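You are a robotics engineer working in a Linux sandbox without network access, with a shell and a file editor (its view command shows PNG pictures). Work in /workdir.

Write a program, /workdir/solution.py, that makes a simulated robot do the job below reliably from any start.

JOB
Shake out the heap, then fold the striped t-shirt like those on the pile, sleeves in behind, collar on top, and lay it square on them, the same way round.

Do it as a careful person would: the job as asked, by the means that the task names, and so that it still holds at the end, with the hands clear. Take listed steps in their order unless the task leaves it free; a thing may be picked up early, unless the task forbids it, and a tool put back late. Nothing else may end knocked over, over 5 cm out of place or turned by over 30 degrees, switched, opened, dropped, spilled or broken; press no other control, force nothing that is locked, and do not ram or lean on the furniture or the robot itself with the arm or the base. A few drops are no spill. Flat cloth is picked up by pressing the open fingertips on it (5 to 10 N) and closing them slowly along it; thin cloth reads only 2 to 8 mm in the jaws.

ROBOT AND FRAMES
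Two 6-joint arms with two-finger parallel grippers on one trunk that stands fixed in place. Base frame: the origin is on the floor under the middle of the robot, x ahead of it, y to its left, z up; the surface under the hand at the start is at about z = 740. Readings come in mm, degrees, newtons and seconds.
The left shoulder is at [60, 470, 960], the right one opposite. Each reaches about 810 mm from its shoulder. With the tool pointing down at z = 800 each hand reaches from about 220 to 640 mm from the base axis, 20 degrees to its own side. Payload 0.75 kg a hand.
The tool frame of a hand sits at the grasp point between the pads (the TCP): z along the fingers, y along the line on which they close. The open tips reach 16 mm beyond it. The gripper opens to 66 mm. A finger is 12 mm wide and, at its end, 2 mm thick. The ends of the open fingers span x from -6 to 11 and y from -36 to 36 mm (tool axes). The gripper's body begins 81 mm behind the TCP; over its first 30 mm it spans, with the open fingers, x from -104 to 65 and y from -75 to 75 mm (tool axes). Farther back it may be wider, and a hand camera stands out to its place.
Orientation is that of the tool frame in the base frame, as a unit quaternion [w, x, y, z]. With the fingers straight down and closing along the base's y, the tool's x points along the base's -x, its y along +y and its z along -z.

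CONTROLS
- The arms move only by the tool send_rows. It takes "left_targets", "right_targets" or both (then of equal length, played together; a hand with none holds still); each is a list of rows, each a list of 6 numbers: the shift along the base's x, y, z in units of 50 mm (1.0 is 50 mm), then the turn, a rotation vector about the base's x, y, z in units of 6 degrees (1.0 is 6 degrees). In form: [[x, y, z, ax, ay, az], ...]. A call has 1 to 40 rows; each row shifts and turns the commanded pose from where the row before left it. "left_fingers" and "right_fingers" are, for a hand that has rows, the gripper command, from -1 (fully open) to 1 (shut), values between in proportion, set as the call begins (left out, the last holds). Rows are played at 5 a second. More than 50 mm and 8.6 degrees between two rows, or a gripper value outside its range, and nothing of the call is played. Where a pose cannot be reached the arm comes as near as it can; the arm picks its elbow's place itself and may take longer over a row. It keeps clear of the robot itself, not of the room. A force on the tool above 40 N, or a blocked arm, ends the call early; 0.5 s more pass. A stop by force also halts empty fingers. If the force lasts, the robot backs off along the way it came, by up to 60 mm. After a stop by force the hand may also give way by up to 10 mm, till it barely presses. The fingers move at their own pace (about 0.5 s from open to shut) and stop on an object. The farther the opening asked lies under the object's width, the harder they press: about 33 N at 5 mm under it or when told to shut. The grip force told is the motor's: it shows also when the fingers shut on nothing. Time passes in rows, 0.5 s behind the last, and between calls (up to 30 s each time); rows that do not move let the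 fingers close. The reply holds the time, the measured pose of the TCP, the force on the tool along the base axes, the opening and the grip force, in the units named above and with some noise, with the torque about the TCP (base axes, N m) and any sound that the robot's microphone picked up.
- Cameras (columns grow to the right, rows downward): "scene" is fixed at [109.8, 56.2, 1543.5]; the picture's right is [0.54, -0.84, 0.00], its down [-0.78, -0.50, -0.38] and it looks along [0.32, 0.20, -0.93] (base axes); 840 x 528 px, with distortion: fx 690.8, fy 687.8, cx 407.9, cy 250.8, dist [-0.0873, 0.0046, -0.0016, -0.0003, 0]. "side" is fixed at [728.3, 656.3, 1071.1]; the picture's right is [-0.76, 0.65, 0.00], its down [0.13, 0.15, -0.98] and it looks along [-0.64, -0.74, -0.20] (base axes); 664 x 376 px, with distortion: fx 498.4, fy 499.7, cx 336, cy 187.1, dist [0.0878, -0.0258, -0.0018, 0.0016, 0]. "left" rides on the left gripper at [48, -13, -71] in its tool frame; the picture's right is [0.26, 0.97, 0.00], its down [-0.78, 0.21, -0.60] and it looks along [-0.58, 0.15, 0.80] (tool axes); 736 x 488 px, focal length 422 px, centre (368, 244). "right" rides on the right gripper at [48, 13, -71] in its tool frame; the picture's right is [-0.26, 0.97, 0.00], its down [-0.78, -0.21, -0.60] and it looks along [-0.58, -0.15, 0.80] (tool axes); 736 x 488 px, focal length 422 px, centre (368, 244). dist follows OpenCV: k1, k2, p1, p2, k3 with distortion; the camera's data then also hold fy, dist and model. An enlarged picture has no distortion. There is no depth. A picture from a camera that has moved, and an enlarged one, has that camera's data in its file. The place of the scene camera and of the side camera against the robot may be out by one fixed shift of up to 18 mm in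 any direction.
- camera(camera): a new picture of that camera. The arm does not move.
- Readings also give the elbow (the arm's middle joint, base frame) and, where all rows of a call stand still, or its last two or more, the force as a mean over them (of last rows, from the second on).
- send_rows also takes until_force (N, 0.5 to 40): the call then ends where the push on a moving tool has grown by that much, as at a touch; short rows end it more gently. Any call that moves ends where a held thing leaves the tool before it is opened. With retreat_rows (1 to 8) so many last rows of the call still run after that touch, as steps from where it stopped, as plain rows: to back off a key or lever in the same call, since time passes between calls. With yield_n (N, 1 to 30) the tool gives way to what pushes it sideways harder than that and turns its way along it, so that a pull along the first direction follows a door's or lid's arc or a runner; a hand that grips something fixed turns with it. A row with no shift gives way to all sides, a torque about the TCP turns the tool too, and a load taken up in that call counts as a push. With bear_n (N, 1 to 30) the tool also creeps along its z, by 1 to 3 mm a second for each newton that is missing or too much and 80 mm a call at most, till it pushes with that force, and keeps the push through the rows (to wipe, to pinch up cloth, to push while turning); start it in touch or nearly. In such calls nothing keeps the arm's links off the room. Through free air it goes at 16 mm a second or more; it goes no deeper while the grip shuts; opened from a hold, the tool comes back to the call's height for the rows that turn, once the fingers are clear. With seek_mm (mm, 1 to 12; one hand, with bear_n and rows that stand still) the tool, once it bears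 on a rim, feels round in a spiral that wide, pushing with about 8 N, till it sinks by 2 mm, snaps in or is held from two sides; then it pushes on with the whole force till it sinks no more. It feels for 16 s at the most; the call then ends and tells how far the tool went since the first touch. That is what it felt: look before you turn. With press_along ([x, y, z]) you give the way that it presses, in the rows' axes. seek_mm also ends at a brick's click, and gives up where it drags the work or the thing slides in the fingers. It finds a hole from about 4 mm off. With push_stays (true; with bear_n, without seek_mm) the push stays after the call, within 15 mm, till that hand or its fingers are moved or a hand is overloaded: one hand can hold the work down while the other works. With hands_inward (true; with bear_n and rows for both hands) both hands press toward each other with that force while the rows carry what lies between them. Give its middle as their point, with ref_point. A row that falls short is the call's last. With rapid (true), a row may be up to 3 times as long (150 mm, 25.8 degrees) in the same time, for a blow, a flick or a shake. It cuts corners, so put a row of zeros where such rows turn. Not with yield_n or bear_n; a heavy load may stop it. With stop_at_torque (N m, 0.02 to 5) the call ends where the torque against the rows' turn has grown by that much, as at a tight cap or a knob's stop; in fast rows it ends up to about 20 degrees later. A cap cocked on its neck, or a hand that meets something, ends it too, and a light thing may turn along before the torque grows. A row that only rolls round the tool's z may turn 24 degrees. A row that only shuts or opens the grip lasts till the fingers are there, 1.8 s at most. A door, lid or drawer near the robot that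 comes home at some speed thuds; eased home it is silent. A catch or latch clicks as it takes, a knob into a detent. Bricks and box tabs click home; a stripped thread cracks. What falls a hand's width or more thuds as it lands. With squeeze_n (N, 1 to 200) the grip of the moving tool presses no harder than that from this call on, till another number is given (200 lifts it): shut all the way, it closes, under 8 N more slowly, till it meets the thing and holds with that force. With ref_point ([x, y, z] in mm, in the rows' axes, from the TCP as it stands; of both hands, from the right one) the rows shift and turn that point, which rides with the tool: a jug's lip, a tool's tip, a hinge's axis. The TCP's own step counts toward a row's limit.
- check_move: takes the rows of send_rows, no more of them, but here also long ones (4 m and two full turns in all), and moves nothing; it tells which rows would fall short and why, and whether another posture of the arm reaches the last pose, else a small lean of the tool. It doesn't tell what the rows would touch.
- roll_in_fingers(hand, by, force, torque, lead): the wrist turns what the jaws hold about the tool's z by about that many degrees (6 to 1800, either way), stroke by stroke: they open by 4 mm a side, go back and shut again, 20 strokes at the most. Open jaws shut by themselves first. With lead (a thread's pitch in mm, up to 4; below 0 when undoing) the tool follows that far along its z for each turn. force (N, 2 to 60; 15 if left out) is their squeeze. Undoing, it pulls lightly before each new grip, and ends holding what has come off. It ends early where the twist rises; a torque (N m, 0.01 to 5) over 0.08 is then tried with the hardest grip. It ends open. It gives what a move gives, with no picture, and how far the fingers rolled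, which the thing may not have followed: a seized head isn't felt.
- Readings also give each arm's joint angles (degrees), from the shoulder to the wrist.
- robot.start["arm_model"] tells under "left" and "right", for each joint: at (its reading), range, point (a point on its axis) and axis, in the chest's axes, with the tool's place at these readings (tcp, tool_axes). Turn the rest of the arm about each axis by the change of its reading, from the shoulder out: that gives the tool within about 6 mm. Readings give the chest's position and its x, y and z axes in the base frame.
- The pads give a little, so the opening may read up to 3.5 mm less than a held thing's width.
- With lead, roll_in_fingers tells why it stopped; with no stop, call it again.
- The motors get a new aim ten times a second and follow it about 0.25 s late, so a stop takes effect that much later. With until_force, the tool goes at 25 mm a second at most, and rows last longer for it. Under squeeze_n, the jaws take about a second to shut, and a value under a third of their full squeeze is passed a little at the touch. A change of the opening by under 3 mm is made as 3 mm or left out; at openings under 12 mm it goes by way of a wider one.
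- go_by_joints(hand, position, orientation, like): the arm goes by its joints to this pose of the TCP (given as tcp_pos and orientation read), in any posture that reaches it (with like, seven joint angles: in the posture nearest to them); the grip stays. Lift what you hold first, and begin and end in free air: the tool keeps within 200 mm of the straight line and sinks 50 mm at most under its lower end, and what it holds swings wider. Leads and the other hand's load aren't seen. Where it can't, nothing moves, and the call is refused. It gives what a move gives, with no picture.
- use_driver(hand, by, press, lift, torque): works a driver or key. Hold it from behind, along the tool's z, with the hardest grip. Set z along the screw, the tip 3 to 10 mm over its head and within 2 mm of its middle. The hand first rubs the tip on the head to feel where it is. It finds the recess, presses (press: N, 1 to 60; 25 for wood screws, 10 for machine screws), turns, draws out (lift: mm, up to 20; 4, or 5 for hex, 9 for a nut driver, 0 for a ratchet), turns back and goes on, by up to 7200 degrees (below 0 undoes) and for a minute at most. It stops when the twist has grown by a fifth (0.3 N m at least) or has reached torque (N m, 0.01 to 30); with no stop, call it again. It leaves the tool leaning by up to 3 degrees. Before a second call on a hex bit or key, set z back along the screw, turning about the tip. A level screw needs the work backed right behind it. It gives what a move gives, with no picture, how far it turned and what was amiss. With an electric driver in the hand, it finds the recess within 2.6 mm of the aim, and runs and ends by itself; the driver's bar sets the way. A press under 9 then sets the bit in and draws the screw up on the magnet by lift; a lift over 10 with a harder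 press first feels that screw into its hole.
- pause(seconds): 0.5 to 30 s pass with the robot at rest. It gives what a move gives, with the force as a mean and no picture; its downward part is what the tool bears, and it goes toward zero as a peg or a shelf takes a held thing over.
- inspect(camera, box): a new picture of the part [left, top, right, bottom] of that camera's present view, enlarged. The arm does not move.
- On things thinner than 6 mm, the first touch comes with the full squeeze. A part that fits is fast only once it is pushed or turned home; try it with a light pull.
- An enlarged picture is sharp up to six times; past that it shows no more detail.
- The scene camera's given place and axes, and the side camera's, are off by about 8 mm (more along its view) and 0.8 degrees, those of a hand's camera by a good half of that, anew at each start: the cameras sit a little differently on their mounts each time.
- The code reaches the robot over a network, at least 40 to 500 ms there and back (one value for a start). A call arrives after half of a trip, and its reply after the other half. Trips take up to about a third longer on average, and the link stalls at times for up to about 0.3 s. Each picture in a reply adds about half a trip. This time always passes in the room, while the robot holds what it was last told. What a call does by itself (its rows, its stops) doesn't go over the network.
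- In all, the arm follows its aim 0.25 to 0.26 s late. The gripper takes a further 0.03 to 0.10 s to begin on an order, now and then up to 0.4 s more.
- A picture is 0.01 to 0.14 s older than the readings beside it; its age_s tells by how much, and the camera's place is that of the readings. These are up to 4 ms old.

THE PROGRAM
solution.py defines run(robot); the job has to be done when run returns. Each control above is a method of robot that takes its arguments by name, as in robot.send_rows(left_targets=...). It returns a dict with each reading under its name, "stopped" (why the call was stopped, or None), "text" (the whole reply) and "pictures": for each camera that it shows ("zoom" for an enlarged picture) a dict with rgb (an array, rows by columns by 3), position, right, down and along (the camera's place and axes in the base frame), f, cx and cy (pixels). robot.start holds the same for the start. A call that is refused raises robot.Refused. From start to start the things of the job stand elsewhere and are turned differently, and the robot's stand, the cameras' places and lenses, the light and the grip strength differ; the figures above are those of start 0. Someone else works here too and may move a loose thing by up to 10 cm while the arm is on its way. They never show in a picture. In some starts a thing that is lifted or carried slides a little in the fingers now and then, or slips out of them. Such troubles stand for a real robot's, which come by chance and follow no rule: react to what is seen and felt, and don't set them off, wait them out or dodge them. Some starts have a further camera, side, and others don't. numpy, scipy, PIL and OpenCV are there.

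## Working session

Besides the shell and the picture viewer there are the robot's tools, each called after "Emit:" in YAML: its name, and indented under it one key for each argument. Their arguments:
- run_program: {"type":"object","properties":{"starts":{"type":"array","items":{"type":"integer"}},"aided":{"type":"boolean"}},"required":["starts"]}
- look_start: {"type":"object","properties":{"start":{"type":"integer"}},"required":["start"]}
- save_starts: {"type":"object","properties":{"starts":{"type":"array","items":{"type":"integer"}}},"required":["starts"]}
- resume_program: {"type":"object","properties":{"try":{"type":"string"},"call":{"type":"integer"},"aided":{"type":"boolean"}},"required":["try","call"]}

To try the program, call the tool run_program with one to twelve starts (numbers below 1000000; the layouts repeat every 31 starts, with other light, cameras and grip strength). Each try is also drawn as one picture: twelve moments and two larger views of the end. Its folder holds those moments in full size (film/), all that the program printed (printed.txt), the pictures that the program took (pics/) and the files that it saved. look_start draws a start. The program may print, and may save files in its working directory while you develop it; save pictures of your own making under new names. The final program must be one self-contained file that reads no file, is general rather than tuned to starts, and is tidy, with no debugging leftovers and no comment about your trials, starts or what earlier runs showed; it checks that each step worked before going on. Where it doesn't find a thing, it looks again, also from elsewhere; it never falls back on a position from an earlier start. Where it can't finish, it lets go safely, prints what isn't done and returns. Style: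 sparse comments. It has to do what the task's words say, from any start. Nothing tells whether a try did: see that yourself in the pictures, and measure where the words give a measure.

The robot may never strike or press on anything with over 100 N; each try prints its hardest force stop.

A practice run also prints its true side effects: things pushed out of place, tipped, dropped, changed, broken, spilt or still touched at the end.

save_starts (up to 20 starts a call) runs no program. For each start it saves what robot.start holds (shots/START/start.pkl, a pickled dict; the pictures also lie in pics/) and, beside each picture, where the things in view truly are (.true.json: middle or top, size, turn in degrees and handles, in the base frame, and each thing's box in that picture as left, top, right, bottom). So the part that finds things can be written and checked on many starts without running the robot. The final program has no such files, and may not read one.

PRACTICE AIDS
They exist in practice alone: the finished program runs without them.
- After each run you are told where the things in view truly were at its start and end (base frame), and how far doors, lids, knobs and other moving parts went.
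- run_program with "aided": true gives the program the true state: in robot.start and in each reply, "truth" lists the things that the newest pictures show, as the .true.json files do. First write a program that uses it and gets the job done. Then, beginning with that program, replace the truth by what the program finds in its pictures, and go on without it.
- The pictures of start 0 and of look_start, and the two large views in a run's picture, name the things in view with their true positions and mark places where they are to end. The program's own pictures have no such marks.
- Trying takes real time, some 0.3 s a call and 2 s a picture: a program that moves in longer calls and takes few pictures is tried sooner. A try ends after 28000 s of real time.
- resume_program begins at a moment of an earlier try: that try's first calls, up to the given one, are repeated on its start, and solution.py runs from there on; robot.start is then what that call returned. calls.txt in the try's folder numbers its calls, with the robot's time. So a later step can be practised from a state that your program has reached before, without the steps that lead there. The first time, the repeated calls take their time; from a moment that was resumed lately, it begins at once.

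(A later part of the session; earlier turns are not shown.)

```bash
cd /workdir; cat dev/vision.py; cat dev/e7.py; cat dev/e9.py
```

```text
GRID = 2.0
SPOTS = np.dstack(np.meshgrid(np.arange(176, 780, GRID), np.arange(-620, 840, GRID), indexing="ij"))


def project(picture, points):
    """The pixels of points, and whether the picture shows them."""
    offset = points - picture["position"]
    depth = offset @ picture["along"]
    x, y = (offset @ picture[axis] / np.maximum(depth, 1.0) for axis in ("right", "down"))
    k1, k2, p1, p2, k3 = picture.get("dist", np.zeros(5))
    r2 = x * x + y * y
    radial = 1 + r2 * (k1 + r2 * (k2 + r2 * k3))
    u = (x * radial + 2 * p1 * x * y + p2 * (r2 + 2 * x * x)) * picture["f"] + picture["cx"]
    v = (y * radial + 2 * p2 * x * y + p1 * (r2 + 2 * y * y)) * picture.get("fy", picture["f"]) + picture["cy"]
    rows, columns = picture["rgb"].shape[:2]
    return u, v, (depth > 1) & (r2 < 1.5) & (u > 1) & (u < columns - 2) & (v > 1) & (v < rows - 2)


def tints(rgb):
    """Log green-to-red, blue-to-red and brightness, relative to the table's wood."""
    level = np.log(cv2.GaussianBlur(rgb.astype(np.float32), (0, 0), 0.8) + 4)
    tint = np.dstack([level[..., 1] - level[..., 0], level[..., 2] - level[..., 0], level.mean(axis=2)])
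    some = tint[::4, ::4].reshape(-1, 3)
    warm = some[(some[:, 0] > -0.5) & (some[:, 0] < 0) & (some[:, 1] < some[:, 0] - 0.07) & (some[:, 2] > 4.2)]
    if len(warm) < 200:
        raise Trouble("the table does not show in the picture")
    return tint - np.median(warm[warm[:, 2] >= np.median(warm[:, 2])], axis=0)


def morph(mask, operation, size):
    disc = cv2.getStructuringElement(cv2.MORPH_ELLIPSE, (int(size / GRID) | 1,) * 2)
    return cv2.morphologyEx(mask.astype(np.uint8), operation, disc) > 0


def blobs(mask, least):
    """The connected parts of a mask with at least this area, largest first."""
    _, labels, stats, _ = cv2.connectedComponentsWithStats(mask.astype(np.uint8))
    order = 1 + np.argsort(-stats[1:, cv2.CC_STAT_AREA])
    return [labels == k for k in order if stats[k, cv2.CC_STAT_AREA] * GRID ** 2 >= least]


def extreme(points, direction, band=5.0):
    """The middle of the points that lie farthest along a direction."""
    reach = points @ unit(direction[:2])
    return on_table(points[reach > reach.max() - band].mean(axis=0))


def on_table(point):
    return np.array([point[0], point[1], TABLE], float)


class View:
    """A picture laid onto a level plane, with a mask for each kind of thing."""

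    def __init__(self, picture, z, shift=(0.0, 0.0)):
        u, v, self.inside = project(picture, np.dstack([SPOTS - shift, np.full(SPOTS.shape[:2], z)]))
        tint = cv2.remap(tints(picture["rgb"]), u.astype(np.float32), v.astype(np.float32), cv2.INTER_LINEAR)
        green, blue, self.light = np.moveaxis(tint, 2, 0)
        cloth = self.inside & (green > 0.15) & ((blue > 0.55) & (self.light > -1.0) | (blue > 0.78) & (self.light > -2.2))
        self.shirt = morph(morph(morph(cloth, cv2.MORPH_OPEN, 4), cv2.MORPH_CLOSE, 20), cv2.MORPH_OPEN, 6)
        self.red = self.inside & (green < -0.33) & (self.light > -1.8)
        self.green = self.inside & (green > 0.25) & (blue < green * 0.9) & (self.light > -1.8)
        self.known = self.inside & (self.shirt | self.red | self.green | (self.light > -1.0))
        self.tint = tint  #D

    def largest(self, mask, name, least=6000):
        found = blobs(mask, least)
        if not found:
            raise Trouble(f"the {name} is not in sight")
        return found[0]

    def shows(self, point):
        """Whether the surroundings of a point can be seen."""
        near = np.linalg.norm(SPOTS - point[:2], axis=2) < 6
        return near.any() and self.known[near].all()


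def far_ends(points):
    """The two points that lie farthest apart, by the hand on whose side they are."""
    hull = cv2.convexHull(points.astype(np.float32))[:, 0]
    gaps = np.linalg.norm(hull[:, None] - hull, axis=2)
    right, left = sorted(hull[list(np.unravel_index(gaps.argmax(), gaps.shape))], key=lambda p: p[1])
    return {"left": on_table(left), "right": on_table(right)}


def edges(points, frame, stations):
    """The (left, right) edges of an outline at distances along a frame; NaN where it has none."""
    ahead, left = frame.local(points).T
    cuts = [left[abs(ahead - station) < 4] for station in stations]
    return np.array([(cut.max() + 1, cut.min() - 1) if len(cut) else (np.nan, np.nan) for cut in cuts])


def fit_top(view, mask):
    """The frame of the pile's rectangular top, of which a part may be hidden."""
    rim = view.known & morph(mask, cv2.MORPH_GRADIENT, 14)
    points, sign = SPOTS[rim], np.where(mask[rim], 1.0, -1.0)
    half = np.array(PILE) / 2 - (3, 1)

    def misfit(pose):
        return -sign @ np.tanh((half - abs(Frame(pose, pose[2]).local(points))).min(axis=1) / 3)

    guesses = []
    for angle in range(-44, 45, 4):
        axes = Frame((0, 0), angle)
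        low, high = np.percentile(axes.local(points[sign > 0]), [1, 99], axis=0)
        guesses += [(*axes(ahead, left)[:2], angle) for ahead in (low[0] + half[0], high[0] - half[0])
                    for left in (low[1] + half[1], high[1] - half[1])]
    simplex = min(guesses, key=misfit) + np.vstack([np.zeros(3), np.diag([5.0, 5.0, 3.0])])
    pose = minimize(misfit, simplex[0], method="Nelder-Mead", options={"initial_simplex": simplex, "xatol": 0.2}).x
    return Frame(pose, pose[2])


def snap(b, *cams):
    for c in cams:
        b.last = dict(b.last, truth=b.robot.camera(camera=c).get('truth'))


def aside(b, hands=HANDS):
    b.move({h: (np.array([380, 340 * SIDE[h], 1050.]), tool()) for h in hands})


def look(b, tag):
    aside(b); snap(b, 'scene'); b.say(tag)


def pinch(b, grips, opening=40, hover=60):
    at = lambda z: {h: (p * [1, 1, 0] + UP * (TABLE + z), tool(*g)) for h, (p, g) in grips.items()}
    b.path([at(hover), at(11), dict(at(-7), step=10)], opening=opening); b.say('press')
    b.fingers(grips, 0); b.say('shut')


def release(b, hands, opening=30, rise=70):
    b.fingers(hands, opening)
    b.move(b.shifted(hands, UP * rise))


def pair(F, s, w, z, yaw, lean=25, toward=60):
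    return {h: (F(s, w * SIDE[h], z), tool(F.angle - yaw * SIDE[h], lean, F.angle - toward * SIDE[h])) for h in HANDS}


def shake(b, top, depth, times):
    top = {h: (p, within_reach(h, p, r)) for h, (p, r) in top.items()}
    low = {h: (p - UP * depth, r) for h, (p, r) in top.items()}
    b.path([low, low, top, top] * times, step=148, rapid=True)


def flat(p):
    return np.array([p[0], p[1], TABLE], float)


def under(b, F, h, v0, v1, a0=398, a1=58):
    k = SIDE[h]; o = HANDS[h == 'left']
    P = {h: F(-a1, v1 * k), o: F(-a0, v0 * k)}
    G = {g: level_grip(g, P[g], F.angle) for g in HANDS}; log('grips', G)
    pinch(b, {g: (P[g], G[g]) for g in HANDS}, opening=34)
    pts = [(-60, 70), (-145, 140), (-125, 105), (-55, 42), (-8, 18)]
    b.path([{g: (P[g] + F.left * k * w + UP * z, leaned(tool(G[g][0], min(G[g][1], 0)), 22, F.angle - 90 * k) if i > 1 else tool(*G[g])) for g in HANDS} for i, (w, z) in enumerate(pts)], step=30); b.say('under')
    release(b, HANDS, 22)
    aside(b)


def pile_pose(b):
    b.move({'left': (np.array([300, 700, 1050.]), tool())}); snap(b, 'scene')
    t = truth(b.last, 'red t')
    if not t:
        b.move({'left': (np.array([250, 450, 1100.]), tool())}); snap(b, 'left'); t = truth(b.last, 'red t')
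    log('pile', t['centre'], t['yaw'] + 90)
    return Frame(t['centre'], t['yaw'] + 90)


def push(b, A, B, k, rho=105):
    h = 'left'
    c0, a0, c1, a1 = A.origin, A.angle, B.origin, B.angle
    turn = np.radians(a1 - a0); d = c1 - c0
    n = way(heading(d) - (a0 + a1) / 2)
    s = (rho ** 2 * turn / np.linalg.norm(d) + k * 107.5 * n[0]) / n[1]
    log('push offset', s); s = np.clip(s, max(-85, 305 - min(c0[0], c1[0])), 85)
    def at(f, gap=0, dz=0):
        a = a0 + (a1 - a0) * f
        c = c0 + (way(heading(d) + (f - 1) * (a1 - a0) / 2) * np.linalg.norm(d) * (np.sin(f * turn / 2) / np.sin(turn / 2) if abs(turn) > 1e-3 else f))
        return {h: (c + way(a) * s + way(a + 90) * k * (107.5 + 6 + gap) + UP * (dz - 2), tool(a - 90, 10, a - 90 * k))}
    b.path([at(0, 40, 130), at(0, 22, 20), dict(at(0, 22), step=10)], opening=66); b.say('down')
    b.path([at(0)] + [at(f) for f in np.linspace(0, 1, 5)[1:]], step=20); b.say('pushed')
    b.path([at(1, 25, 10), at(1, 45, 140)])


def grab(b, F, a, w, yaw, lean, slack=10):
    P = {h: F(-a, w * SIDE[h]) for h in HANDS}
    G = {h: level_grip(h, P[h], F.angle - yaw * SIDE[h], lean, slack) for h in HANDS}; log('grips', G)
    pinch(b, {h: (P[h], G[h]) for h in HANDS})


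def run(robot):
    try:
        work(robot)
    except Exception:
        import traceback; log(traceback.format_exc()); print('EXC')


def work(robot):
    b = Arms(robot)
    s = truth(robot.start, 'striped')
    A, B, c = flat(s['own_corners'][2]), flat(s['own_corners'][3]), flat(s['centre'])
    V, kind, v0, v1, w, a1 = {
        445: (0, 'S2', 86, 86, 70, 42), 454: (0, 'S2d', 86, 86, 70, 42), 412: (0, 'S2', 72, 86, 70, 42), 376: (0, 'S2d', 72, 86, 62, 42),
        441: (0, 'S1', 78, 86, 70, 50), 371: (0, 'S2d', 78, 86, 76, 35), 472: (0, 'S2x', 78, 86, 68, 42), 483: (0, 'S2y', 78, 86, 68, 42),
        421: (0, 'S1', 82, 82, 58, 0), 437: (0, 'S2', 60, 86, 70, 42), 453: (0, 'S1', 72, 86, 76, 42), 456: (0, 'S2d', 78, 82, 66, 55)}[int(round(c[0]))]
    log('variant', V, kind, v0, v1, w, a1)
    A = A + unit(c - A) * 14; B = B + unit(c - B) * 10
    pinch(b, {'left': (B, level_grip('left', B, -90 + wrap(heading(B - c) + 90, 180), 20, 45)), 'right': (A, level_grip('right', A, 90 + wrap(heading(A - c) - 90, 180), 20, 60))}, hover=130)
    O = Frame([0, 0], 0, 0)
    hang = lambda x, z, lean=25: pair(O, x, 205, z, 90, lean)
    b.path([b.shifted(HANDS, UP * 100), hang(430, 1190)]); b.say('high')
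    shake(b, hang(430, 1190), 140, 2)
    b.path([hang(262, 1070), hang(262, 1010), hang(520, 772, 10)]); b.say('laid')
    release(b, HANDS, 50)
    look(b, 'first')
    s = truth(b.last, 'striped')
    H = {'left': flat(s['own_corners'][0]), 'right': flat(s['own_corners'][1])}
    F = Frame((H['left'] + H['right']) / 2, heading(H['left'] - H['right']) - 90)
    P = {h: H[h] + F.ahead * 18 - F.left * SIDE[h] * 22 for h in HANDS}
    pinch(b, {h: (P[h], level_grip(h, P[h], F.angle)) for h in HANDS})
    hem = lambda x, z, lean=30, **k: dict(pair(O, x, 132, z, 15, lean, 30), **k)
    b.path([hem(330, 900, 15), hem(450, 1260)]); b.say('high')
    if V == 0:
        shake(b, hem(450, 1260), 100, 1)
        b.path([hem(640, 1230)]); snap(b, 'side')
        b.path([hem(640, 1160), hem(285, 800, 10), hem(240, 762, 0)])
    elif V == 1:
        b.move(hem(600, 1255)); shake(b, hem(600, 1255), 90, 2)
        b.path([hem(640, 1200, step=12)]); b.wait(HANDS, 5); snap(b, 'side')
        b.path([hem(640, 1155), hem(285, 800, 10), hem(240, 762, 0)], step=25)
    elif V == 2:
        shake(b, hem(450, 1260), 100, 2)
        b.path([hem(620, 1200, step=20)]); b.wait(HANDS, 5); snap(b, 'side')
        b.path([hem(640, 1130), hem(600, 1070), hem(275, 790, 10), hem(240, 762, 0)], step=35)
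    else:
        shake(b, hem(450, 1260), 100, 1); snap(b, 'side')
        b.path([hem(560, 1200), hem(640, 1165), hem(285, 800, 10), hem(240, 762, 0)])
    b.say('laid')
    release(b, HANDS, 35)
    look(b, 'second')
    s = truth(b.last, 'striped')
    neck = flat(s['neck']); u = unit(neck - (flat(s['own_corners'][0]) + flat(s['own_corners'][1])) / 2)
    F = Frame(neck + u * 17, heading(u)); log('frame', F)
    if kind == 'S3':
        grab(b, F, 222, 125, 90, 10)
        b.path([pair(F, d - 222, 127, z, 90, 18, 35) for d, z in [(60, 80), (185, 215), (165, 170), (35, 50), (-22, 18)]], step=35)
        release(b, HANDS, 24); look(b, 'crossed'); F = Frame(F(-35), F.angle)
        for h in HANDS:
            under(b, F, h, v0, v1, 205, 40)
    else:
        for h in HANDS:
            under(b, F, h, v0, v1)
    snap(b, 'scene'); b.say('strip')
    s = truth(b.last, 'striped'); F = Frame(flat(s['neck']) + u * 17, F.angle); log('frame', F)
    home = pile_pose(b)
    push(b, home, Frame([335, F(-300)[1] + 224], 0), 1)
    T = pile_pose(b); T = Frame(T.origin, T.angle, 811)
    if kind == 'S1':
        grab(b, F, 222, w, 90, 30)
        b.path([pair(F, s, w + 2, z, 90, 32, 75) for s, z in [(-160, 90), (-85, 320)]], step=35); snap(b, 'side')
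        b.path([pair(T, s, w + 2, z, 90, 32, 70) for s, z in [(125, 250), (118, 205), (0, 85), (-98, 22)]], step=35)
    else:
        yaw = {'S2x': 80, 'S2y': 20}.get(kind, 45)
        grab(b, F, a1, w, yaw, 30, 20)
        L = 425 - a1 - 5; e = 114 - a1; r = 228 - a1
        at = lambda G, s, z: pair(G, s, w + 2, z, yaw, 30, 65)
        if kind == 'S3':
            b.path([at(F, -70, 100), at(F, -180, 290)], step=40); snap(b, 'side')
            b.path([at(T, s, z) for s, z in [(-120, 225), (-118, 180), (20, 70), (e + 6, 24)]], step=35)
        else:
            b.path([at(F, -85, 100), at(F, -225, 490)], step=40); snap(b, 'side')
            s0 = -114 + (L - r - 10)
            b.path([at(T, s0, L + 35)], step=25); b.wait(HANDS, 4); snap(b, 'side')
            b.path([at(T, s0, L - 5), at(T, -114, r + 5)], step=30); snap(b, 'side')
            if kind == 'S2d':
                b.path([at(T, -108, r - 15), at(T, e - 25, 48), at(T, e + 8, 30), at(T, e, 20)], step=30)
            else:
                b.path([at(T, -60, r - 8), at(T, 15, r * 0.7), at(T, e, 58), at(T, e + 4, 24)], step=30)
    b.say('placed')
    release(b, HANDS, 24)
    b.move({'right': (np.array([300, -400, 1100.]), tool())})
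    b.move({'left': (np.array([300, 700, 1050.]), tool())}); snap(b, 'side', 'scene'); b.say('bundle')
    push(b, Frame(T.origin, T.angle), home, -1)
    b.move({'left': (np.array([300, 760, 1050.]), tool())}); snap(b, 'scene')


def snap(b, *cams):
    for c in cams:
        b.last = dict(b.last, truth=b.robot.camera(camera=c).get('truth'))


def aside(b, hands=HANDS):
    b.move({h: (np.array([380, 340 * SIDE[h], 1050.]), tool()) for h in hands})


def look(b, tag):
    aside(b); snap(b, 'scene'); b.say(tag)



def flat(p):
    return np.array([p[0], p[1], TABLE], float)


def resync(b, h, tip, rot):
    q = Rotation.from_matrix(rot).as_quat()
    b.last = b.robot.go_by_joints(hand=h, position=list(tip - rot[:, 2] * TIP), orientation=[q[3], *q[:3]], like=b.last[h + '_joint angles'])
    b.aim[h] = (tip, rot); b.say('resync')


def stroke(b, pile, travel, turn, V):
    lean, z, step, flip = V
    k = -np.sign(travel)
    def board(f):
        chord = travel * f * np.sinc(np.radians(turn) * f / 2 / np.pi)
        return Frame(pile.origin + way(pile.angle + turn * f / 2 + 90) * chord, pile.angle + turn * f)
    while True:
        s = np.clip(105 ** 2 * np.radians(turn) / travel, -80, 80)
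        if min(board(f)(s, k * 113)[0] for f in (0, 1)) > 265 or abs(turn) < 1: break
        turn *= 0.9
    def at(f, gap=0, dz=0):
        F = board(f)
        return {'left': (F(s, k * (113.5 + gap), dz + z), tool(F.angle - 90 * (k if flip else 1), lean, F.angle - 90 * k))}
    b.path([at(0, 35, 130), at(0, 20, 20), dict(at(0, 20), step=10)], opening=66)
    b.path([at(f) for f in np.linspace(0, 1, 5)], step=step); b.say('pushed')
    b.path([at(1, 25, 10), at(1, 40, 130)])
    return board(1)


def see(b):
    b.move({'left': (np.array([330, min(620, b.aim['left'][0][1]), 1080.]), tool(-90))}); snap(b, 'left')
    t = truth(b.last, 'red t'); bd = truth(b.last, 'board'); log('   red', t['centre'], t['yaw'] + 90, 'board', bd and (bd['centre'], bd['yaw'] + 90))
    t = bd or t
    return Frame(t['centre'], t['yaw'] + 90)


def run(robot):
    try:
        work(robot)
    except Exception:
        import traceback; log(traceback.format_exc()); print('EXC')


def work(robot):
    b = Arms(robot)
    s = truth(robot.start, 'striped')
    A, B, c = flat(s['own_corners'][2]), flat(s['own_corners'][3]), flat(s['centre'])
    aside(b); snap(b, 'scene')
    A = A + unit(c - A) * 14; B = B + unit(c - B) * 10
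    G = {'left': (B, level_grip('left', B, -90 + wrap(heading(B - c) + 90, 180), 20, 45)), 'right': (A, level_grip('right', A, 90 + wrap(heading(A - c) - 90, 180), 20, 60))}
    for z in (130, 80, 45):
        b.move({h: (p + UP * z, tool(*g)) for h, (p, g) in G.items()}, opening=66); snap(b, 'left', 'right')
        log('HOVER', z, *[round(float(v), 2) for h in HANDS for v in [*b.pose(h)[0], *b.pose(h)[1].ravel()]])
    b.move(b.shifted(HANDS, UP * 130)); aside(b)
    b.move({'left': (np.array([330, 450, 1080.]), tool(-90))})
    VS = [(10, -2, 20, 0), (10, 3, 10, 0), (0, -2, 20, 0), (18, 3, 10, 1), (18, 6, 20, 1), (10, 6, 20, 1)]
    k0 = int(c[0]) % 6
    P = home = see(b)
    near = c[1] + 300
    for i in range(6):
        V = VS[(i + k0) % 6]
        far = max(home.origin[1], near + 170); ang = [home.angle, 25, -25][i % 3]
        for step in range(4):
            if step == 0: turn = -P.angle; travel = -max(30, abs(np.radians(turn)) * 105 ** 2 / 70)
            if step == 1: turn = -P.angle; travel = min(-20, near - P.origin[1])
            if step == 2: turn = 0; travel = max(20, far - P.origin[1] - abs(np.radians(ang)) * 105 ** 2 / 70)
            if step == 3: turn = ang - P.angle; travel = max(30, abs(np.radians(turn)) * 105 ** 2 / 70)
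            try:
                E = stroke(b, P, travel, turn, V); ok = 1
            except Trouble:
                ok = 0; E = P
                b.move(b.shifted(['left'], UP * 130)); resync(b, 'left', np.array([330, b.aim['left'][0][1], 1000.]), tool(-90))
            b.move({'left': (np.array([330, E.origin[1], 1050.]), tool(-90))})
            N = see(b); log('STROKE', *V, ok, step, *[round(float(v), 1) for F in (P, E, N) for v in (*F.origin[:2], F.angle)]); P = N
```

```bash
cd /workdir; cat dev/fake.py; cat dev/show.py; cat dev/v3.py; cat dev/v6.py; cat dev/lay.py; python3 dev/lay.py; ls runs | tail -30
```

```text
"""Kinematic dry run: catches exceptions and refused rows, prints reach margins, lean near the table, hand gaps."""
import pickle, json, sys, numpy as np, importlib.util, os
from scipy.spatial.transform import Rotation as Rot
os.chdir('/tmp')
spec=importlib.util.spec_from_file_location('sol','/workdir/solution.py'); sol=importlib.util.module_from_spec(spec); spec.loader.exec_module(sol)
qm=lambda q:Rot.from_quat([q[1],q[2],q[3],q[0]]).as_matrix()
O=np.array([(65,15),(20,75),(-20,75),(-104,10),(-104,-10),(-20,-75),(20,-75),(65,-15)],float)
O=np.concatenate([O+(np.roll(O,-1,0)-O)*f for f in (0,1/3,2/3)])
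BOX=np.array([[x,y,z] for z in (-81,-111) for x,y in O]+[[0,0,z] for z in (16,-30,-160,-200)])
class R:
    class Refused(Exception): pass
    def __init__(s,n,truths):
        s.start=pickle.load(open(f'/workdir/shots/{n}/start.pkl','rb'))
        s.start['truth']=json.load(open(f'/workdir/shots/{n}/pics/000_scene.true.json'))['things']
        s.st=dict(s.start); s.truths=truths; s.n=0; s.k=0
    def camera(s,camera):
        if camera=='scene' and s.k<len(s.truths):
            s.st['truth']=[dict(sol.truth(s.start,'striped'),**s.truths[s.k])]; s.k+=1
        return {k:s.st[k] for k in ('truth','pictures','text','stopped')}
    def inspect(s,**k): return dict(s.st)
    def send_rows(s,**k):
        st=dict(s.st); s.n+=1
        P={h:(np.array(st[h+'_tcp_pos']),qm(st[h+'_orientation'])) for h in sol.HANDS}
        n=max(len(k.get(h+'_targets',[])) for h in sol.HANDS); assert n<=40
        worst=(1e9,); low=(1e9,); gap=1e9; pl=1e9
        for i in range(n):
            for h in sol.HANDS:
                rows=k.get(h+'_targets')
                if not rows: continue
                r=np.array(rows[i]); lim=3 if k.get('rapid') else 1; p,Rm=P[h]
                assert np.linalg.norm(r[:3])<=lim+1e-6 and np.linalg.norm(r[3:])*6<=8.6*lim,r
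                p=p+r[:3]*50; Rm=Rot.from_rotvec(r[3:]*6,degrees=True).as_matrix()@Rm; P[h]=p,Rm
                worst=min(worst,(sol.margin(h,p+Rm[:,2]*16,Rm),h,tuple(p.round())))
                pl=min(pl,sol.base_gap(p+Rm[:,2]*16,Rm))
                low=min(low,((p+BOX[:48]@Rm.T)[:,2].min(),h,round(np.degrees(np.arccos(min(1,-Rm[2,2]))))))
            A,B=[p+BOX@Rm.T for p,Rm in P.values()]; gap=min(gap,np.linalg.norm(A[:,None]-B,axis=2).min())
        if worst[0]<8 or low[0]<752 or gap<30 or pl<0: print('call',s.n,'margin',round(worst[0]),worst[1],[int(v) for v in worst[2]],'low',round(low[0]),low[1:],'gap',round(gap),'plate',round(pl))
        for h,(p,Rm) in P.items():
            q=Rot.from_matrix(Rm).as_quat(); st[h+'_tcp_pos']=list(p); st[h+'_orientation']=[q[3],*q[:3]]
        st['t']+=n*0.2+0.6
        s.st=st; return st
it=[0]
def pp(b):
    it[0]+=1; b.move({'left':(np.array([300,700,1050.]),sol.tool(0))}); return sol.Frame([380,440],-5) if it[0]%2 else sol.Frame([335,226],3)
sol.pile_pose=pp
if __name__=='__main__':
  for n in map(int,sys.argv[1:]):
    r=R(n,[dict(own_corners=[[262,150,741],[255,-140,741],[520,-200,741],[520,200,741]],neck=[440,0,741]),dict(own_corners=[[222,150,741],[222,-150,741],[520,-220,741],[520,220,741]],neck=[630,0,741])])
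    it[0]=0; sol.run(r); print(n,'calls',r.n,'t',round(r.st['t']))
"""show.py run width [pattern]: one row per start, scene pictures rectified to a top view."""
import sys,glob,json,cv2,numpy as np,os
run,w=sys.argv[1],int(sys.argv[2]); cams=sys.argv[3].split(',') if len(sys.argv)>3 else ['scene','side']
sel=eval(sys.argv[4]) if len(sys.argv)>4 else slice(None)
def proj(p,X):
    d=X-p['position']; x=d@p['right']/(d@p['along']); y=d@p['down']/(d@p['along'])
    k=p.get('dist',np.zeros(5)); r2=x*x+y*y; f=1+k[0]*r2+k[1]*r2*r2
    return np.stack([(x*f+2*k[2]*x*y+k[3]*(r2+2*x*x))*p['f']+p['cx'],(y*f+k[2]*(r2+2*y*y)+2*k[3]*x*y)*p.get('fy',p['f'])+p['cy']],-1)
Y0,Y1=(eval(os.environ['YR']) if 'YR' in os.environ else (280,-280))
rows=[]
for d in ([f"runs/{run}_start{s}" for s in os.environ["S"].split(",")] if "S" in os.environ else sorted(glob.glob(f"runs/{run}*"))):
    ims=[]
    fs=[f for f in sorted(glob.glob(d+'/pics/*.png')) if f[:-4].split('_')[-1] in cams and not os.path.basename(f).startswith('000')]
    for f in fs[sel]:
        im=cv2.imread(f); p={k:np.array(v) for k,v in json.load(open(f[:-4]+'.json')).items()}
        h=int(w*540/(Y0-Y1))
        if f.endswith('scene.png'):
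            X,Y=np.meshgrid(np.linspace(700,160,h),np.linspace(Y0,Y1,w),indexing='ij')
            uv=proj(p,np.stack([X,Y,X*0+745],-1)).astype('f4'); im=cv2.remap(im,uv[...,0],uv[...,1],cv2.INTER_AREA)
            im=np.clip(im*(200/np.percentile(im,95)),0,255).astype('u1')
        else:
            H,W=im.shape[:2]; 
            if f.endswith('side.png'):
                hsv=cv2.cvtColor(im,cv2.COLOR_BGR2HSV); m=(hsv[...,0]>85)&(hsv[...,0]<115)&(hsv[...,1]>60)&(hsv[...,2]>50)
                cx=int(np.median(np.nonzero(m)[1])) if m.any() else W//2; cw=min(W,int(H*w/h)); x0=np.clip(cx-cw//2,0,W-cw); im=im[:,x0:x0+cw]
            im=cv2.resize(im,(w,h),interpolation=cv2.INTER_AREA)
        lab=d.split('start')[1]+':'+os.path.basename(f)[:3]
        cv2.putText(im,lab,(2,12),0,0.4,(0,0,0),3);cv2.putText(im,lab,(2,12),0,0.4,(255,255,255),1)
        ims.append(im)
    if ims: rows.append(np.hstack(ims))
W=max(r.shape[1] for r in rows)
rows=[np.pad(r,((0,2),(0,W-r.shape[1]),(0,0))) for r in rows]
k=int(os.environ.get('PER',1))
while len(rows)%k: rows.append(rows[0]*0)
cv2.imwrite('view/m.jpg',np.vstack([np.hstack(rows[i:i+k]) for i in range(0,len(rows),k)]),[cv2.IMWRITE_JPEG_QUALITY,88])
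import pickle,json,glob,sys,re
sys.path.insert(0,'dev')
exec(open('dev/core.py').read().replace('open("log.txt", "w")','sys.stdout')+open('dev/vision.py').read())
from cal import load
def crop(v,c,r=150):
    im=np.clip(np.exp(np.dstack([v.light+v.tint[...,1]*.66-v.tint[...,0]/3-.35,v.light+v.tint[...,0]*.66-v.tint[...,1]/3-.1,v.light-(v.tint[...,0]+v.tint[...,1])/3+.1]))*190,0,255).astype('u1')*v.inside[...,None]
    return im
def px(p): return (int((p[1]+620)/2),int((p[0]-176)/2))
if __name__=='__main__':
  out=[]
  for s in range(40):
    p=pickle.load(open(f'shots/{s}/start.pkl','rb'))['pictures']['scene']
    T=[t for f in glob.glob(f'shots/{s}/pics/*.true.json') for t in json.load(open(f))['things'] if 'striped' in t['name']][0]
    v=View(p,750); m=blobs(v.shirt&(abs(SPOTS[...,1])<420),2000)[0]; P=SPOTS[m]
    H=cv2.convexHull(P.astype('f4'))[:,0]; D=np.linalg.norm(H[:,None]-H,axis=2); i,j=np.unravel_index(D.argmax(),D.shape)
    im=crop(v,None); cv2.drawContours(im,cv2.findContours(m.astype('u1'),0,1)[0],-1,(0,255,255),1)
    for q in H[[i,j]]: cv2.circle(im,px(q),3,(0,0,255),-1)
    for q in T['own_corners'][2:]: cv2.circle(im,px(q),3,(0,255,0),1)
    im=cv2.getRectSubPix(im,(170,170),tuple(map(float,px(T['centre']))))[::-1,::-1].copy(); cv2.putText(im,str(s),(2,12),0,.4,(255,255,255)); out.append(im)
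  cv2.imwrite('view/a.jpg',np.vstack([np.hstack(out[i:i+10]) for i in range(0,40,10)]))
from v3 import *
num=lambda s:[np.array(x.split(),float) for x in re.findall(r'\[([-0-9. ]+)\]',s)]
np.set_printoptions(precision=0)
R=[]
for run in ('014','012'):
  for s in (5,8,9,10,13,20,2,6,21,22,27,28):
    d=f'runs/{run}_start{s}'; L=open(d+'/log.txt').read().split('\n'); fs=sorted(glob.glob(d+'/pics/*scene.png'))[1:]
    T=[num(L[i+1]) for i,l in enumerate(L) if l.startswith(('first','second','strip'))]
    v=View(load(fs[0]),746); P=SPOTS[v.largest(v.shirt,'s')]
    H=[extreme(P,np.array([-1,k])) for k in (1,-1)]; e=np.mean([T[0][i]-H[i] for i in (0,1)],0)[:2]
    v=View(load(fs[1]),746,e); m=v.largest(v.shirt,'s'); P=SPOTS[m]; neck=T[1][4]
    st=np.arange(240,neck[0]-8,8.); E=edges(P,Frame((0,0),0),st)
    ok=np.array([np.isfinite(a) and v.shows(np.array([x,a+12])) and v.shows(np.array([x,b-12])) for x,(a,b) in zip(st,E)])
    r=[]
    for top in (700,500):
      for damp in (1,.5,0):
        o=ok&(st<top); k=np.polyfit(st[o],E.mean(1)[o],1); xm=st[o].max(); r.append(np.polyval(k,xm)+damp*k[0]*(neck[0]-xm)-neck[1])
    R.append(r)
    if run=='014':
        l=v.light[m]; print(s,np.percentile(l,[1,2,3,5,20,50]).round(2).tolist(),end=' ')
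    if (run,s)==('014',13):
        v=View(load(fs[-2]),830,e); P=SPOTS[v.largest(v.shirt,'s')]; F=Frame((323,229),-8); print('\nbundle',np.percentile(F.local(P),[0.3,99.7],axis=0).T,edges(P,F,[-90,-45,0,45,80]).T)
        v=View(load(fs[-3]),806,e); print(fit_top(v,v.largest(v.red,'r')))
print(np.mean(R,0),np.std(R,0),np.abs(R-np.mean(R,0)).max(0))
import json,glob,numpy as np
for s in range(31):
    T={}
    for k in (s,s+31):
        for f in glob.glob(f'shots/{k}/pics/*.true.json'):
            for t in json.load(open(f))['things']: T[t['name']]=t
    h=T.get('striped t-shirt'); p=T.get('t-shirt board'); g=T.get('green shorts'); y=T.get('yo-yo')
    tip=max(g['corners'],key=lambda c:c[1]) if g else None
    o=[(n[:7],[int(v) for v in t['centre'][:2]]) for n,t in T.items() if not any(k in n for k in('t-shirt','shorts'))]
    a=np.degrees(np.arctan2(h['neck'][1]-h['centre'][1],h['neck'][0]-h['centre'][0]))
    print(s,'heap',[int(v) for v in h['centre'][:2]],int(a),'pile',p and [int(v) for v in p['centre'][:2]],p and int(p['yaw']),'tip',tip and [int(v) for v in tip[:2]],*[f'{n}{c}' for n,c in o if c[1]>-520])
0 heap [434, 156] -32 pile [392, 506] -84 tip [406, -185] yo-yo[240, -220] whistle[213, -341]
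1 heap [457, -31] -7 pile [331, 319] -112 tip [406, -385] yo-yo[240, -420]
2 heap [472, 54] -35 pile [315, 447] -84 tip None yo-yo[240, -320]
3 heap [446, -142] -14 pile [423, 316] -109 tip [456, -435] yo-yo[290, -470]
4 heap [432, 158] -5 pile [388, 488] -106 tip [406, -235] yo-yo[240, -270] whistle[213, -391]
5 heap [445, -12] -26 pile [375, 437] -95 tip [406, -285] yo-yo[240, -320]
6 heap [483, -6] -20 pile [391, 466] -73 tip [406, -285] whistle[213, -441] yo-yo[240, -320]
7 heap [498, -81] -13 pile [376, 262] -90 tip [456, -435] yo-yo[290, -470]
8 heap [454, 79] -8 pile [323, 439] -88 tip [406, -285] yo-yo[240, -320] whistle[213, -441]
9 heap [412, 65] -23 pile [346, 408] -99 tip [406, -285] yo-yo[240, -320] whistle[213, -441]
10 heap [376, 78] -17 pile [383, 439] -78 tip [406, -285] yo-yo[240, -320]
11 heap [429, 143] -38 pile [328, 597] -95 tip [406, -135] yo-yo[240, -170] whistle[213, -291]
12 heap [440, -25] 8 pile [364, 334] -114 tip [406, -385] yo-yo[240, -420]
13 heap [441, 90] -25 pile [361, 419] -79 tip [406, -285] yo-yo[240, -320] whistle[213, -441]
14 heap [441, 166] 6 pile [331, 557] -97 tip [406, -185] yo-yo[240, -220] whistle[213, -341]
15 heap [468, 139] -29 pile [391, 564] -107 tip [406, -135] yo-yo[240, -170]
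16 heap [444, 115] -9 pile [390, 540] -90 tip [406, -185] yo-yo[240, -220]
17 heap [416, -12] -23 pile None None tip [406, -285] yo-yo[240, -320] whistle[213, -441]
18 heap [482, 136] -7 pile [389, 498] -106 tip [406, -235] yo-yo[240, -270]
19 heap [460, 116] 8 pile [338, 477] -102 tip [406, -235] yo-yo[240, -270] whistle[213, -391]
20 heap [371, 9] -22 pile [399, 424] -99 tip [406, -285] yo-yo[240, -320] whistle[213, -441]
21 heap [421, -4] -8 pile [382, 465] -120 tip [406, -285] yo-yo[240, -320] whistle[213, -441]
22 heap [437, 51] -35 pile [337, 427] -64 tip [406, -285] yo-yo[240, -320] whistle[213, -441]
23 heap [480, 105] -9 pile [369, 515] -118 tip [406, -185] yo-yo[240, -220] whistle[213, -341]
24 heap [503, -156] -14 pile [355, 277] -90 tip [456, -435] yo-yo[290, -470]
25 heap [442, -118] -7 pile [388, 353] -90 tip [406, -385] yo-yo[240, -420]
26 heap [454, 227] -3 pile [364, 568] -74 tip [406, -135] yo-yo[240, -170] whistle[213, -291]
27 heap [453, 12] -25 pile [398, 440] -66 tip [406, -285] yo-yo[240, -320] whistle[213, -441]
28 heap [456, -15] -17 pile [336, 419] -61 tip [406, -285] yo-yo[240, -320] whistle[213, -441]
29 heap [475, -154] -27 pile [405, 305] -84 tip [456, -435] yo-yo[290, -470]
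30 heap [431, 184] -37 pile [324, 522] -101 tip [406, -185] yo-yo[240, -220]
012_start6
012_start8
012_start9
013_start21
013_start22
013_start28
013_start5
013_start6
014_start10
014_start13
014_start2
014_start20
014_start21
014_start22
014_start27
014_start28
014_start5
014_start6
014_start8
014_start9
015_start36
015_start37
015_start48
015_start51
015_start52
015_start58
015_start59
015_start63
015_start74
015_start87
```

```bash
cd /workdir; cat runs/014_start13/log.txt | cut -c1-230; ls runs/014_start13 runs/014_start13/pics
```

```text
variant 0 S1 78 86 70 50
press t=4.5 real=18 l:[406. 165. 747.] e[ 1. -2. 14.] F[-6.  5. 18.] w40.1 r:[465.  -4. 740.] e[-3. -1.  7.] F[3. 3. 5.] w40.0
    hem [362. 100. 741.] [435.  95. 741.] slv [469. -16. 741.] [402. 174. 741.] neck [519.  52. 745.] 0.21 851.0
shut t=10.5 real=113 l:[407. 163. 747.] e[ 2. -3. 14.] F[-5.  3. 14.] w6.1 r:[465.  -4. 739.] e[-2. -1.  6.] F[-11.  -9.   7.] w3.8
    hem [362. 101. 741.] [435.  94. 741.] slv [474. -18. 750.] [401. 172. 745.] neck [519.  52. 745.] 0.19 850.0
high t=14.1 real=199 l:[ 431.  202. 1190.] e[ 1. -3. -0.] F[-15.   6. -15.] w4.4 r:[ 435. -199. 1177.] e[  5.   6. -13.] F[-0.  1. -8.] w3.4
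    hem [414. 178. 920.] [ 414. -118.  918.] slv [ 433. -209. 1187.] [ 434.  212. 1187.] neck [ 437.   25. 1075.] 0.15 1202.0
laid t=21.6 real=305 l:[512. 203. 774.] e[-8. -2.  2.] F[-15.   6.   1.] w4.1 r:[ 512. -204.  775.] e[-8.  1.  3.] F[-15.  -7.   1.] w3.4
    hem [252. 169. 742.] [ 264. -135.  750.] slv [ 513. -215.  784.] [513. 211. 775.] neck [425.  20. 745.] 0.62 793.0
first t=28.1 real=348 l:[ 382.  338. 1043.] e[ 2. -2. -7.] F[-1. -0. -9.] w50.4 r:[ 381. -339. 1043.] e[ 1.  1. -7.] F[-2.  0. -9.] w49.6
    hem [252. 169. 742.] [ 267. -135.  751.] slv [ 522. -204.  751.] [529. 211. 756.] neck [420.  23. 744.] 0.66 773.0
press t=32.3 real=356 l:[273. 148. 743.] e[ 2. -0. 10.] F[ 2.  1. 10.] w40.2 r:[ 282. -116.  741.] e[-2. -4.  8.] F[-1. -3.  5.] w39.6
    hem [251. 173. 741.] [ 267. -136.  750.] slv [ 522. -204.  751.] [529. 211. 756.] neck [420.  23. 744.] 0.67 773.0
shut t=38.3 real=427 l:[273. 147. 743.] e[ 2. -1. 10.] F[-1.  1.  9.] w5.3 r:[ 283. -115.  740.] e[-1. -2.  7.] F[-1. -1.  6.] w2.8
    hem [248. 155. 741.] [ 271. -121.  753.] slv [ 522. -205.  751.] [528. 211. 757.] neck [420.  24. 743.] 0.65 773.0
high t=42.4 real=465 l:[ 456.  123. 1247.] e[  6.  -9. -13.] F[ 12. -12.  12.] w4.3 r:[ 458. -125. 1247.] e[  8.   7. -13.] F[10. 10.  9.] w2.6
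    hem [ 443.  132. 1226.] [ 442. -133. 1249.] slv [ 455. -140.  933.] [461. 154. 955.] neck [479.   7. 853.] 0.17 1266.0
laid t=52.8 real=543 l:[242. 134. 769.] e[2. 2. 7.] F[-4.  5.  3.] w4.6 r:[ 241. -133.  772.] e[ 1. -1. 10.] F[-2. -3.  4.] w2.6
    hem [222. 148. 763.] [ 230. -141.  784.] slv [ 537. -155.  750.] [517. 176. 753.] neck [639.  -1. 742.] 0.89 794.0
second t=58.2 real=563 l:[ 380.  339. 1048.] e[ 0. -1. -2.] F[-6.  3. -8.] w34.7 r:[ 378. -341. 1049.] e[-2. -1. -1.] F[-9. -3. -8.] w34.6
    hem [206. 145. 743.] [ 222. -157.  756.] slv [ 537. -156.  750.] [509. 177. 754.] neck [637.   0. 742.] 0.91 772.0
frame (654,0 @0.8)
grips {'left': (-19.187348405746263, 32), 'right': (0.8126515942537369, 0)}
press t=64.0 real=576 l:[596.  86. 748.] e[ 2.  0. 15.] F[-15.  12.  12.] w33.8 r:[255.  70. 741.] e[ 1. -3.  8.] F[ -9. -22.   9.] w33.7
    hem [209. 148. 744.] [ 222. -156.  756.] slv [ 538. -156.  750.] [510. 176. 754.] neck [640.  -5. 742.] 0.91 771.0
shut t=70.1 real=627 l:[596.  82. 746.] e[ 1. -3. 13.] F[-12.  10.  11.] w3.8 r:[256.  70. 740.] e[ 1. -2.  7.] F[-1. -3.  9.] w5.0
    hem [210. 129. 752.] [ 217. -145.  753.] slv [ 536. -156.  750.] [511. 176. 754.] neck [640.  -1. 742.] 0.87 771.0
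under t=74.7 real=676 l:[593.  76. 757.] e[-2. -2. -1.] F[ 9. -6.  1.] w2.2 r:[257.  61. 762.] e[ 2. -3.  4.] F[3. 8. 4.] w4.7
    hem [216.  -1. 742.] [ 217. -150.  755.] slv [ 532. -155.  750.] [524.  35. 745.] neck [633.  -3. 753.] 0.65 773.0
grips {'left': (0.8126515942537369, 4), 'right': (20.812651594253737, 32)}
press t=84.9 real=714 l:[259. -84. 743.] e[ 2. -1. 10.] F[  6. -20.  10.] w34.0 r:[599. -87. 747.] e[ 1. -0. 14.] F[-8. -8. 12.] w33.7
    hem [216.  -2. 742.] [ 219. -157.  755.] slv [ 534. -155.  749.] [524.  35. 745.] neck [634.   3. 742.] 0.68 769.0
shut t=90.9 real=759 l:[260. -85. 743.] e[ 3. -1. 10.] F[  5. -17.   9.] w6.0 r:[600. -86. 746.] e[ 2.  1. 13.] F[-0. -0. 10.] w1.9
    hem [214. -10. 742.] [ 219. -145.  752.] slv [ 535. -153.  749.] [524.  34. 745.] neck [635.   2. 742.] 0.65 770.0
under t=95.5 real=807 l:[259. -72. 762.] e[2. 3. 4.] F[-2.  8.  4.] w2.9 r:[598. -77. 762.] e[1. 1. 4.] F[4. 3. 3.] w1.6
    hem [213. -13. 742.] [223. -29. 742.] slv [526. -52. 744.] [522.  35. 745.] neck [622.  -3. 742.] 0.46 782.0
strip t=101.8 real=833 l:[ 382.  338. 1044.] e[ 2. -2. -6.] F[-2. -0. -9.] w21.8 r:[ 384. -336. 1049.] e[ 4.  4. -1.] F[14.  6.  5.] w21.6
    hem [213. -13. 742.] [223. -28. 742.] slv [526. -52. 744.] [522.  35. 745.] neck [622.  -3. 742.] 0.49 774.0
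frame (639,-3 @0.8)
pile [357.0, 420.0, 801.0] 11.0
push offset 32.81731407743647
down t=110.2 real=841 l:[365. 559. 748.] e[ 1. -0. 10.] F[4. 3. 5.] w65.6 r:[ 382. -337. 1049.] e[ 2.  3. -1.] F[8. 4. 1.] w21.6
    hem [213. -13. 742.] [223. -28. 742.] slv [526. -52. 744.] [522.  35. 745.] neck [622.  -3. 742.] 0.49 774.0
pushed t=114.0 real=846 l:[363. 334. 745.] e[-4.  4.  7.] F[-9.  4.  5.] w65.6 r:[ 382. -338. 1049.] e[ 2.  2. -1.] F[ 7.  3. -0.] w21.6
    hem [213. -13. 742.] [223. -28. 742.] slv [526. -52. 744.] [522.  35. 745.] neck [622.  -3. 742.] 0.49 774.0
pile [323.0, 229.0, 801.0] -8.0
grips {'left': (-89.18734840574626, 30), 'right': (90.81265159425374, 30)}
press t=127.3 real=865 l:[417.  64. 752.] e[ 1. -1. 19.] F[-12.  11.  22.] w39.6 r:[415. -78. 740.] e[-3. -3.  7.] F[-10.  -9.  10.] w39.4
    hem [213. -12. 742.] [223. -28. 742.] slv [526. -52. 744.] [522.  35. 745.] neck [622.  -3. 742.] 0.49 774.0
shut t=133.3 real=918 l:[420.  61. 753.] e[ 4. -3. 20.] F[-5.  6. 19.] w3.4 r:[416. -77. 740.] e[-2. -1.  7.] F[-2. -2.  8.] w3.6
    hem [227.  -8. 742.] [238. -28. 742.] slv [525. -56. 748.] [517.  35. 744.] neck [618.   5. 742.] 0.47 774.0
placed t=142.1 real=1002 l:[237. 314. 840.] e[1. 0. 7.] F[11. -1. -3.] w3.4 r:[218. 169. 827.] e[ 2. -3. -6.] F[ 3. 13.  2.] w3.4
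    hem [408. 260. 816.] [397. 140. 823.] slv [369. 208. 827.] [397. 272. 829.] neck [429. 233. 815.] 0.31 851.0
bundle t=152.7 real=1037 l:[ 301.  696. 1054.] e[ 1. -4.  4.] F[-8. -9. -8.] w24.2 r:[ 301. -399. 1101.] e[1. 1. 1.] F[-0.  0. -5.] w24.4
    hem [407. 260. 816.] [397. 141. 821.] slv [370. 209. 827.] [398. 272. 830.] neck [431. 235. 816.] 0.31 848.0
push offset -2.8161676389118404
down t=159.1 real=1041 l:[300.  96. 745.] e[-1.  1.  7.] F[ 1. -2.  5.] w65.8 r:[ 301. -399. 1102.] e[1. 1. 2.] F[ 1.  1. -2.] w24.4
    hem [407. 260. 816.] [397. 141. 821.] slv [370. 209. 827.] [398. 272. 830.] neck [431. 235. 816.] 0.31 848.0
pushed t=163.1 real=1059 l:[374. 307. 741.] e[-2. -1.  3.] F[11. -9. -1.] w65.8 r:[ 301. -399. 1103.] e[1. 1. 3.] F[ 0.  0. -2.] w24.4
    hem [433. 464. 816.] [444. 345. 821.] slv [405. 408. 827.] [422. 474. 830.] neck [461. 443. 815.] 0.31 848.0
runs/014_start13:
calls.txt
film
film.png
log.txt
pics
printed.txt
solution.py

runs/014_start13/pics:
000_left.json
000_left.png
000_right.json
000_right.png
000_scene.json
000_scene.png
000_side.json
000_side.png
013_scene.json
013_scene.png
021_side.json
021_side.png
028_scene.json
028_scene.png
047_scene.json
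047_scene.png
049_scene.json
049_scene.png
055_scene.json
055_scene.png
057_left.json
057_left.png
063_side.json
063_side.png
071_side.json
071_side.png
072_scene.json
072_scene.png
078_scene.json
078_scene.png
```

View /workdir/runs/014_start13/film.png

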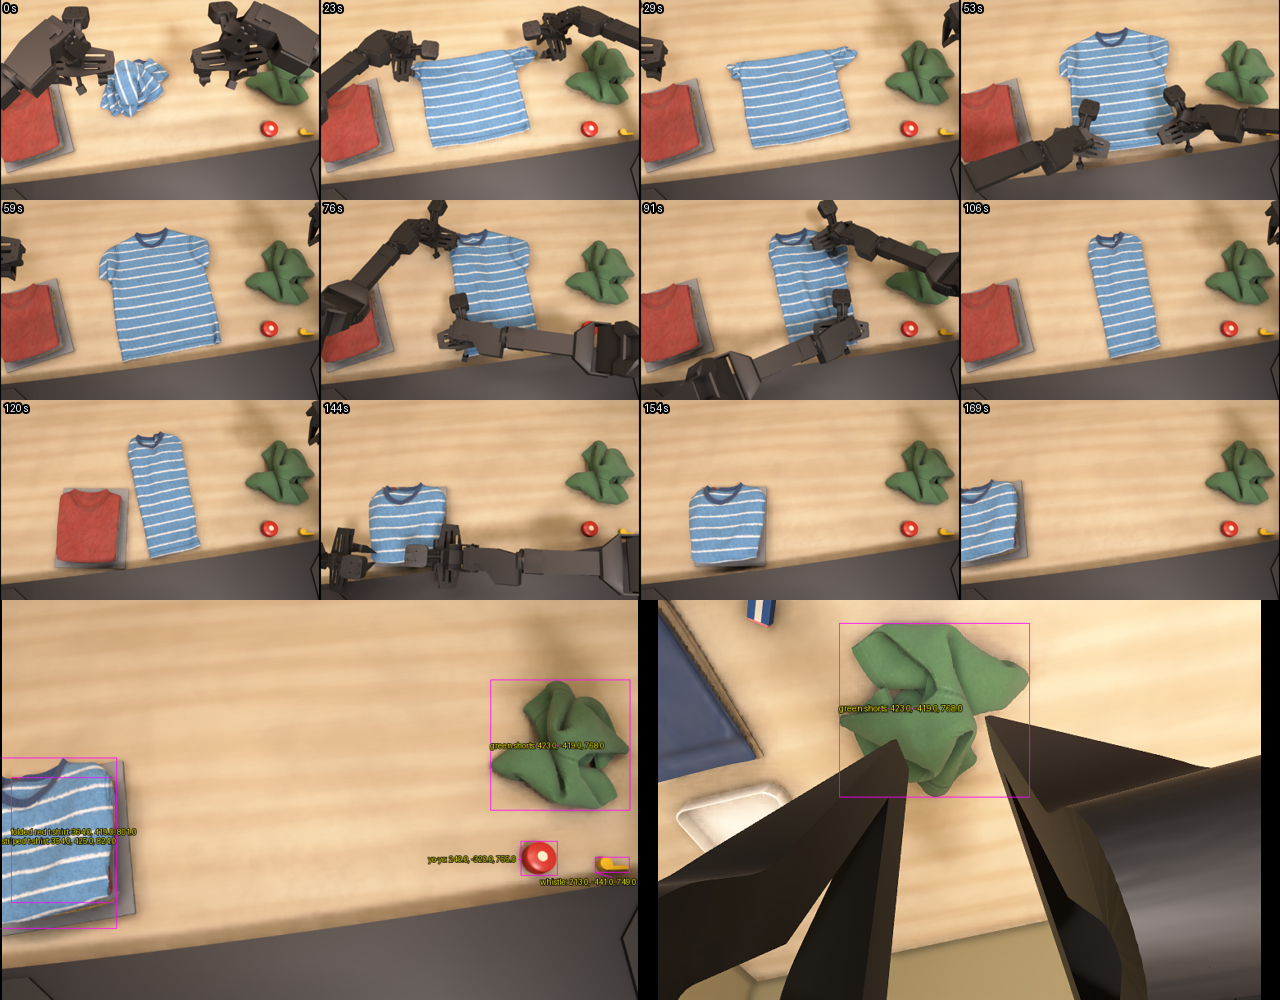

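```bash
cd /workdir; python3 -c "
import cv2,numpy as np
d='runs/014_start13/pics/'
a=cv2.imread(d+'072_scene.png');b=cv2.imread(d+'071_side.png');c=cv2.imread(d+'063_side.png')
def cr(im,n=300):
    hsv=cv2.cvtColor(im,cv2.COLOR_BGR2HSV); m=(hsv[...,0]>85)&(hsv[...,0]<115)&(hsv[...,1]>60)&(hsv[...,2]>50)
    y,x=np.nonzero(m); return cv2.resize(cv2.getRectSubPix(im,(n,n),(float(np.median(x)),float(np.median(y)))),(520,520),interpolation=cv2.INTER_CUBIC)
cv2.imwrite('view/a.jpg',np.hstack([cr(a,320),cr(b,240),cr(c,300)]))
"
```

```text
(no output)
```

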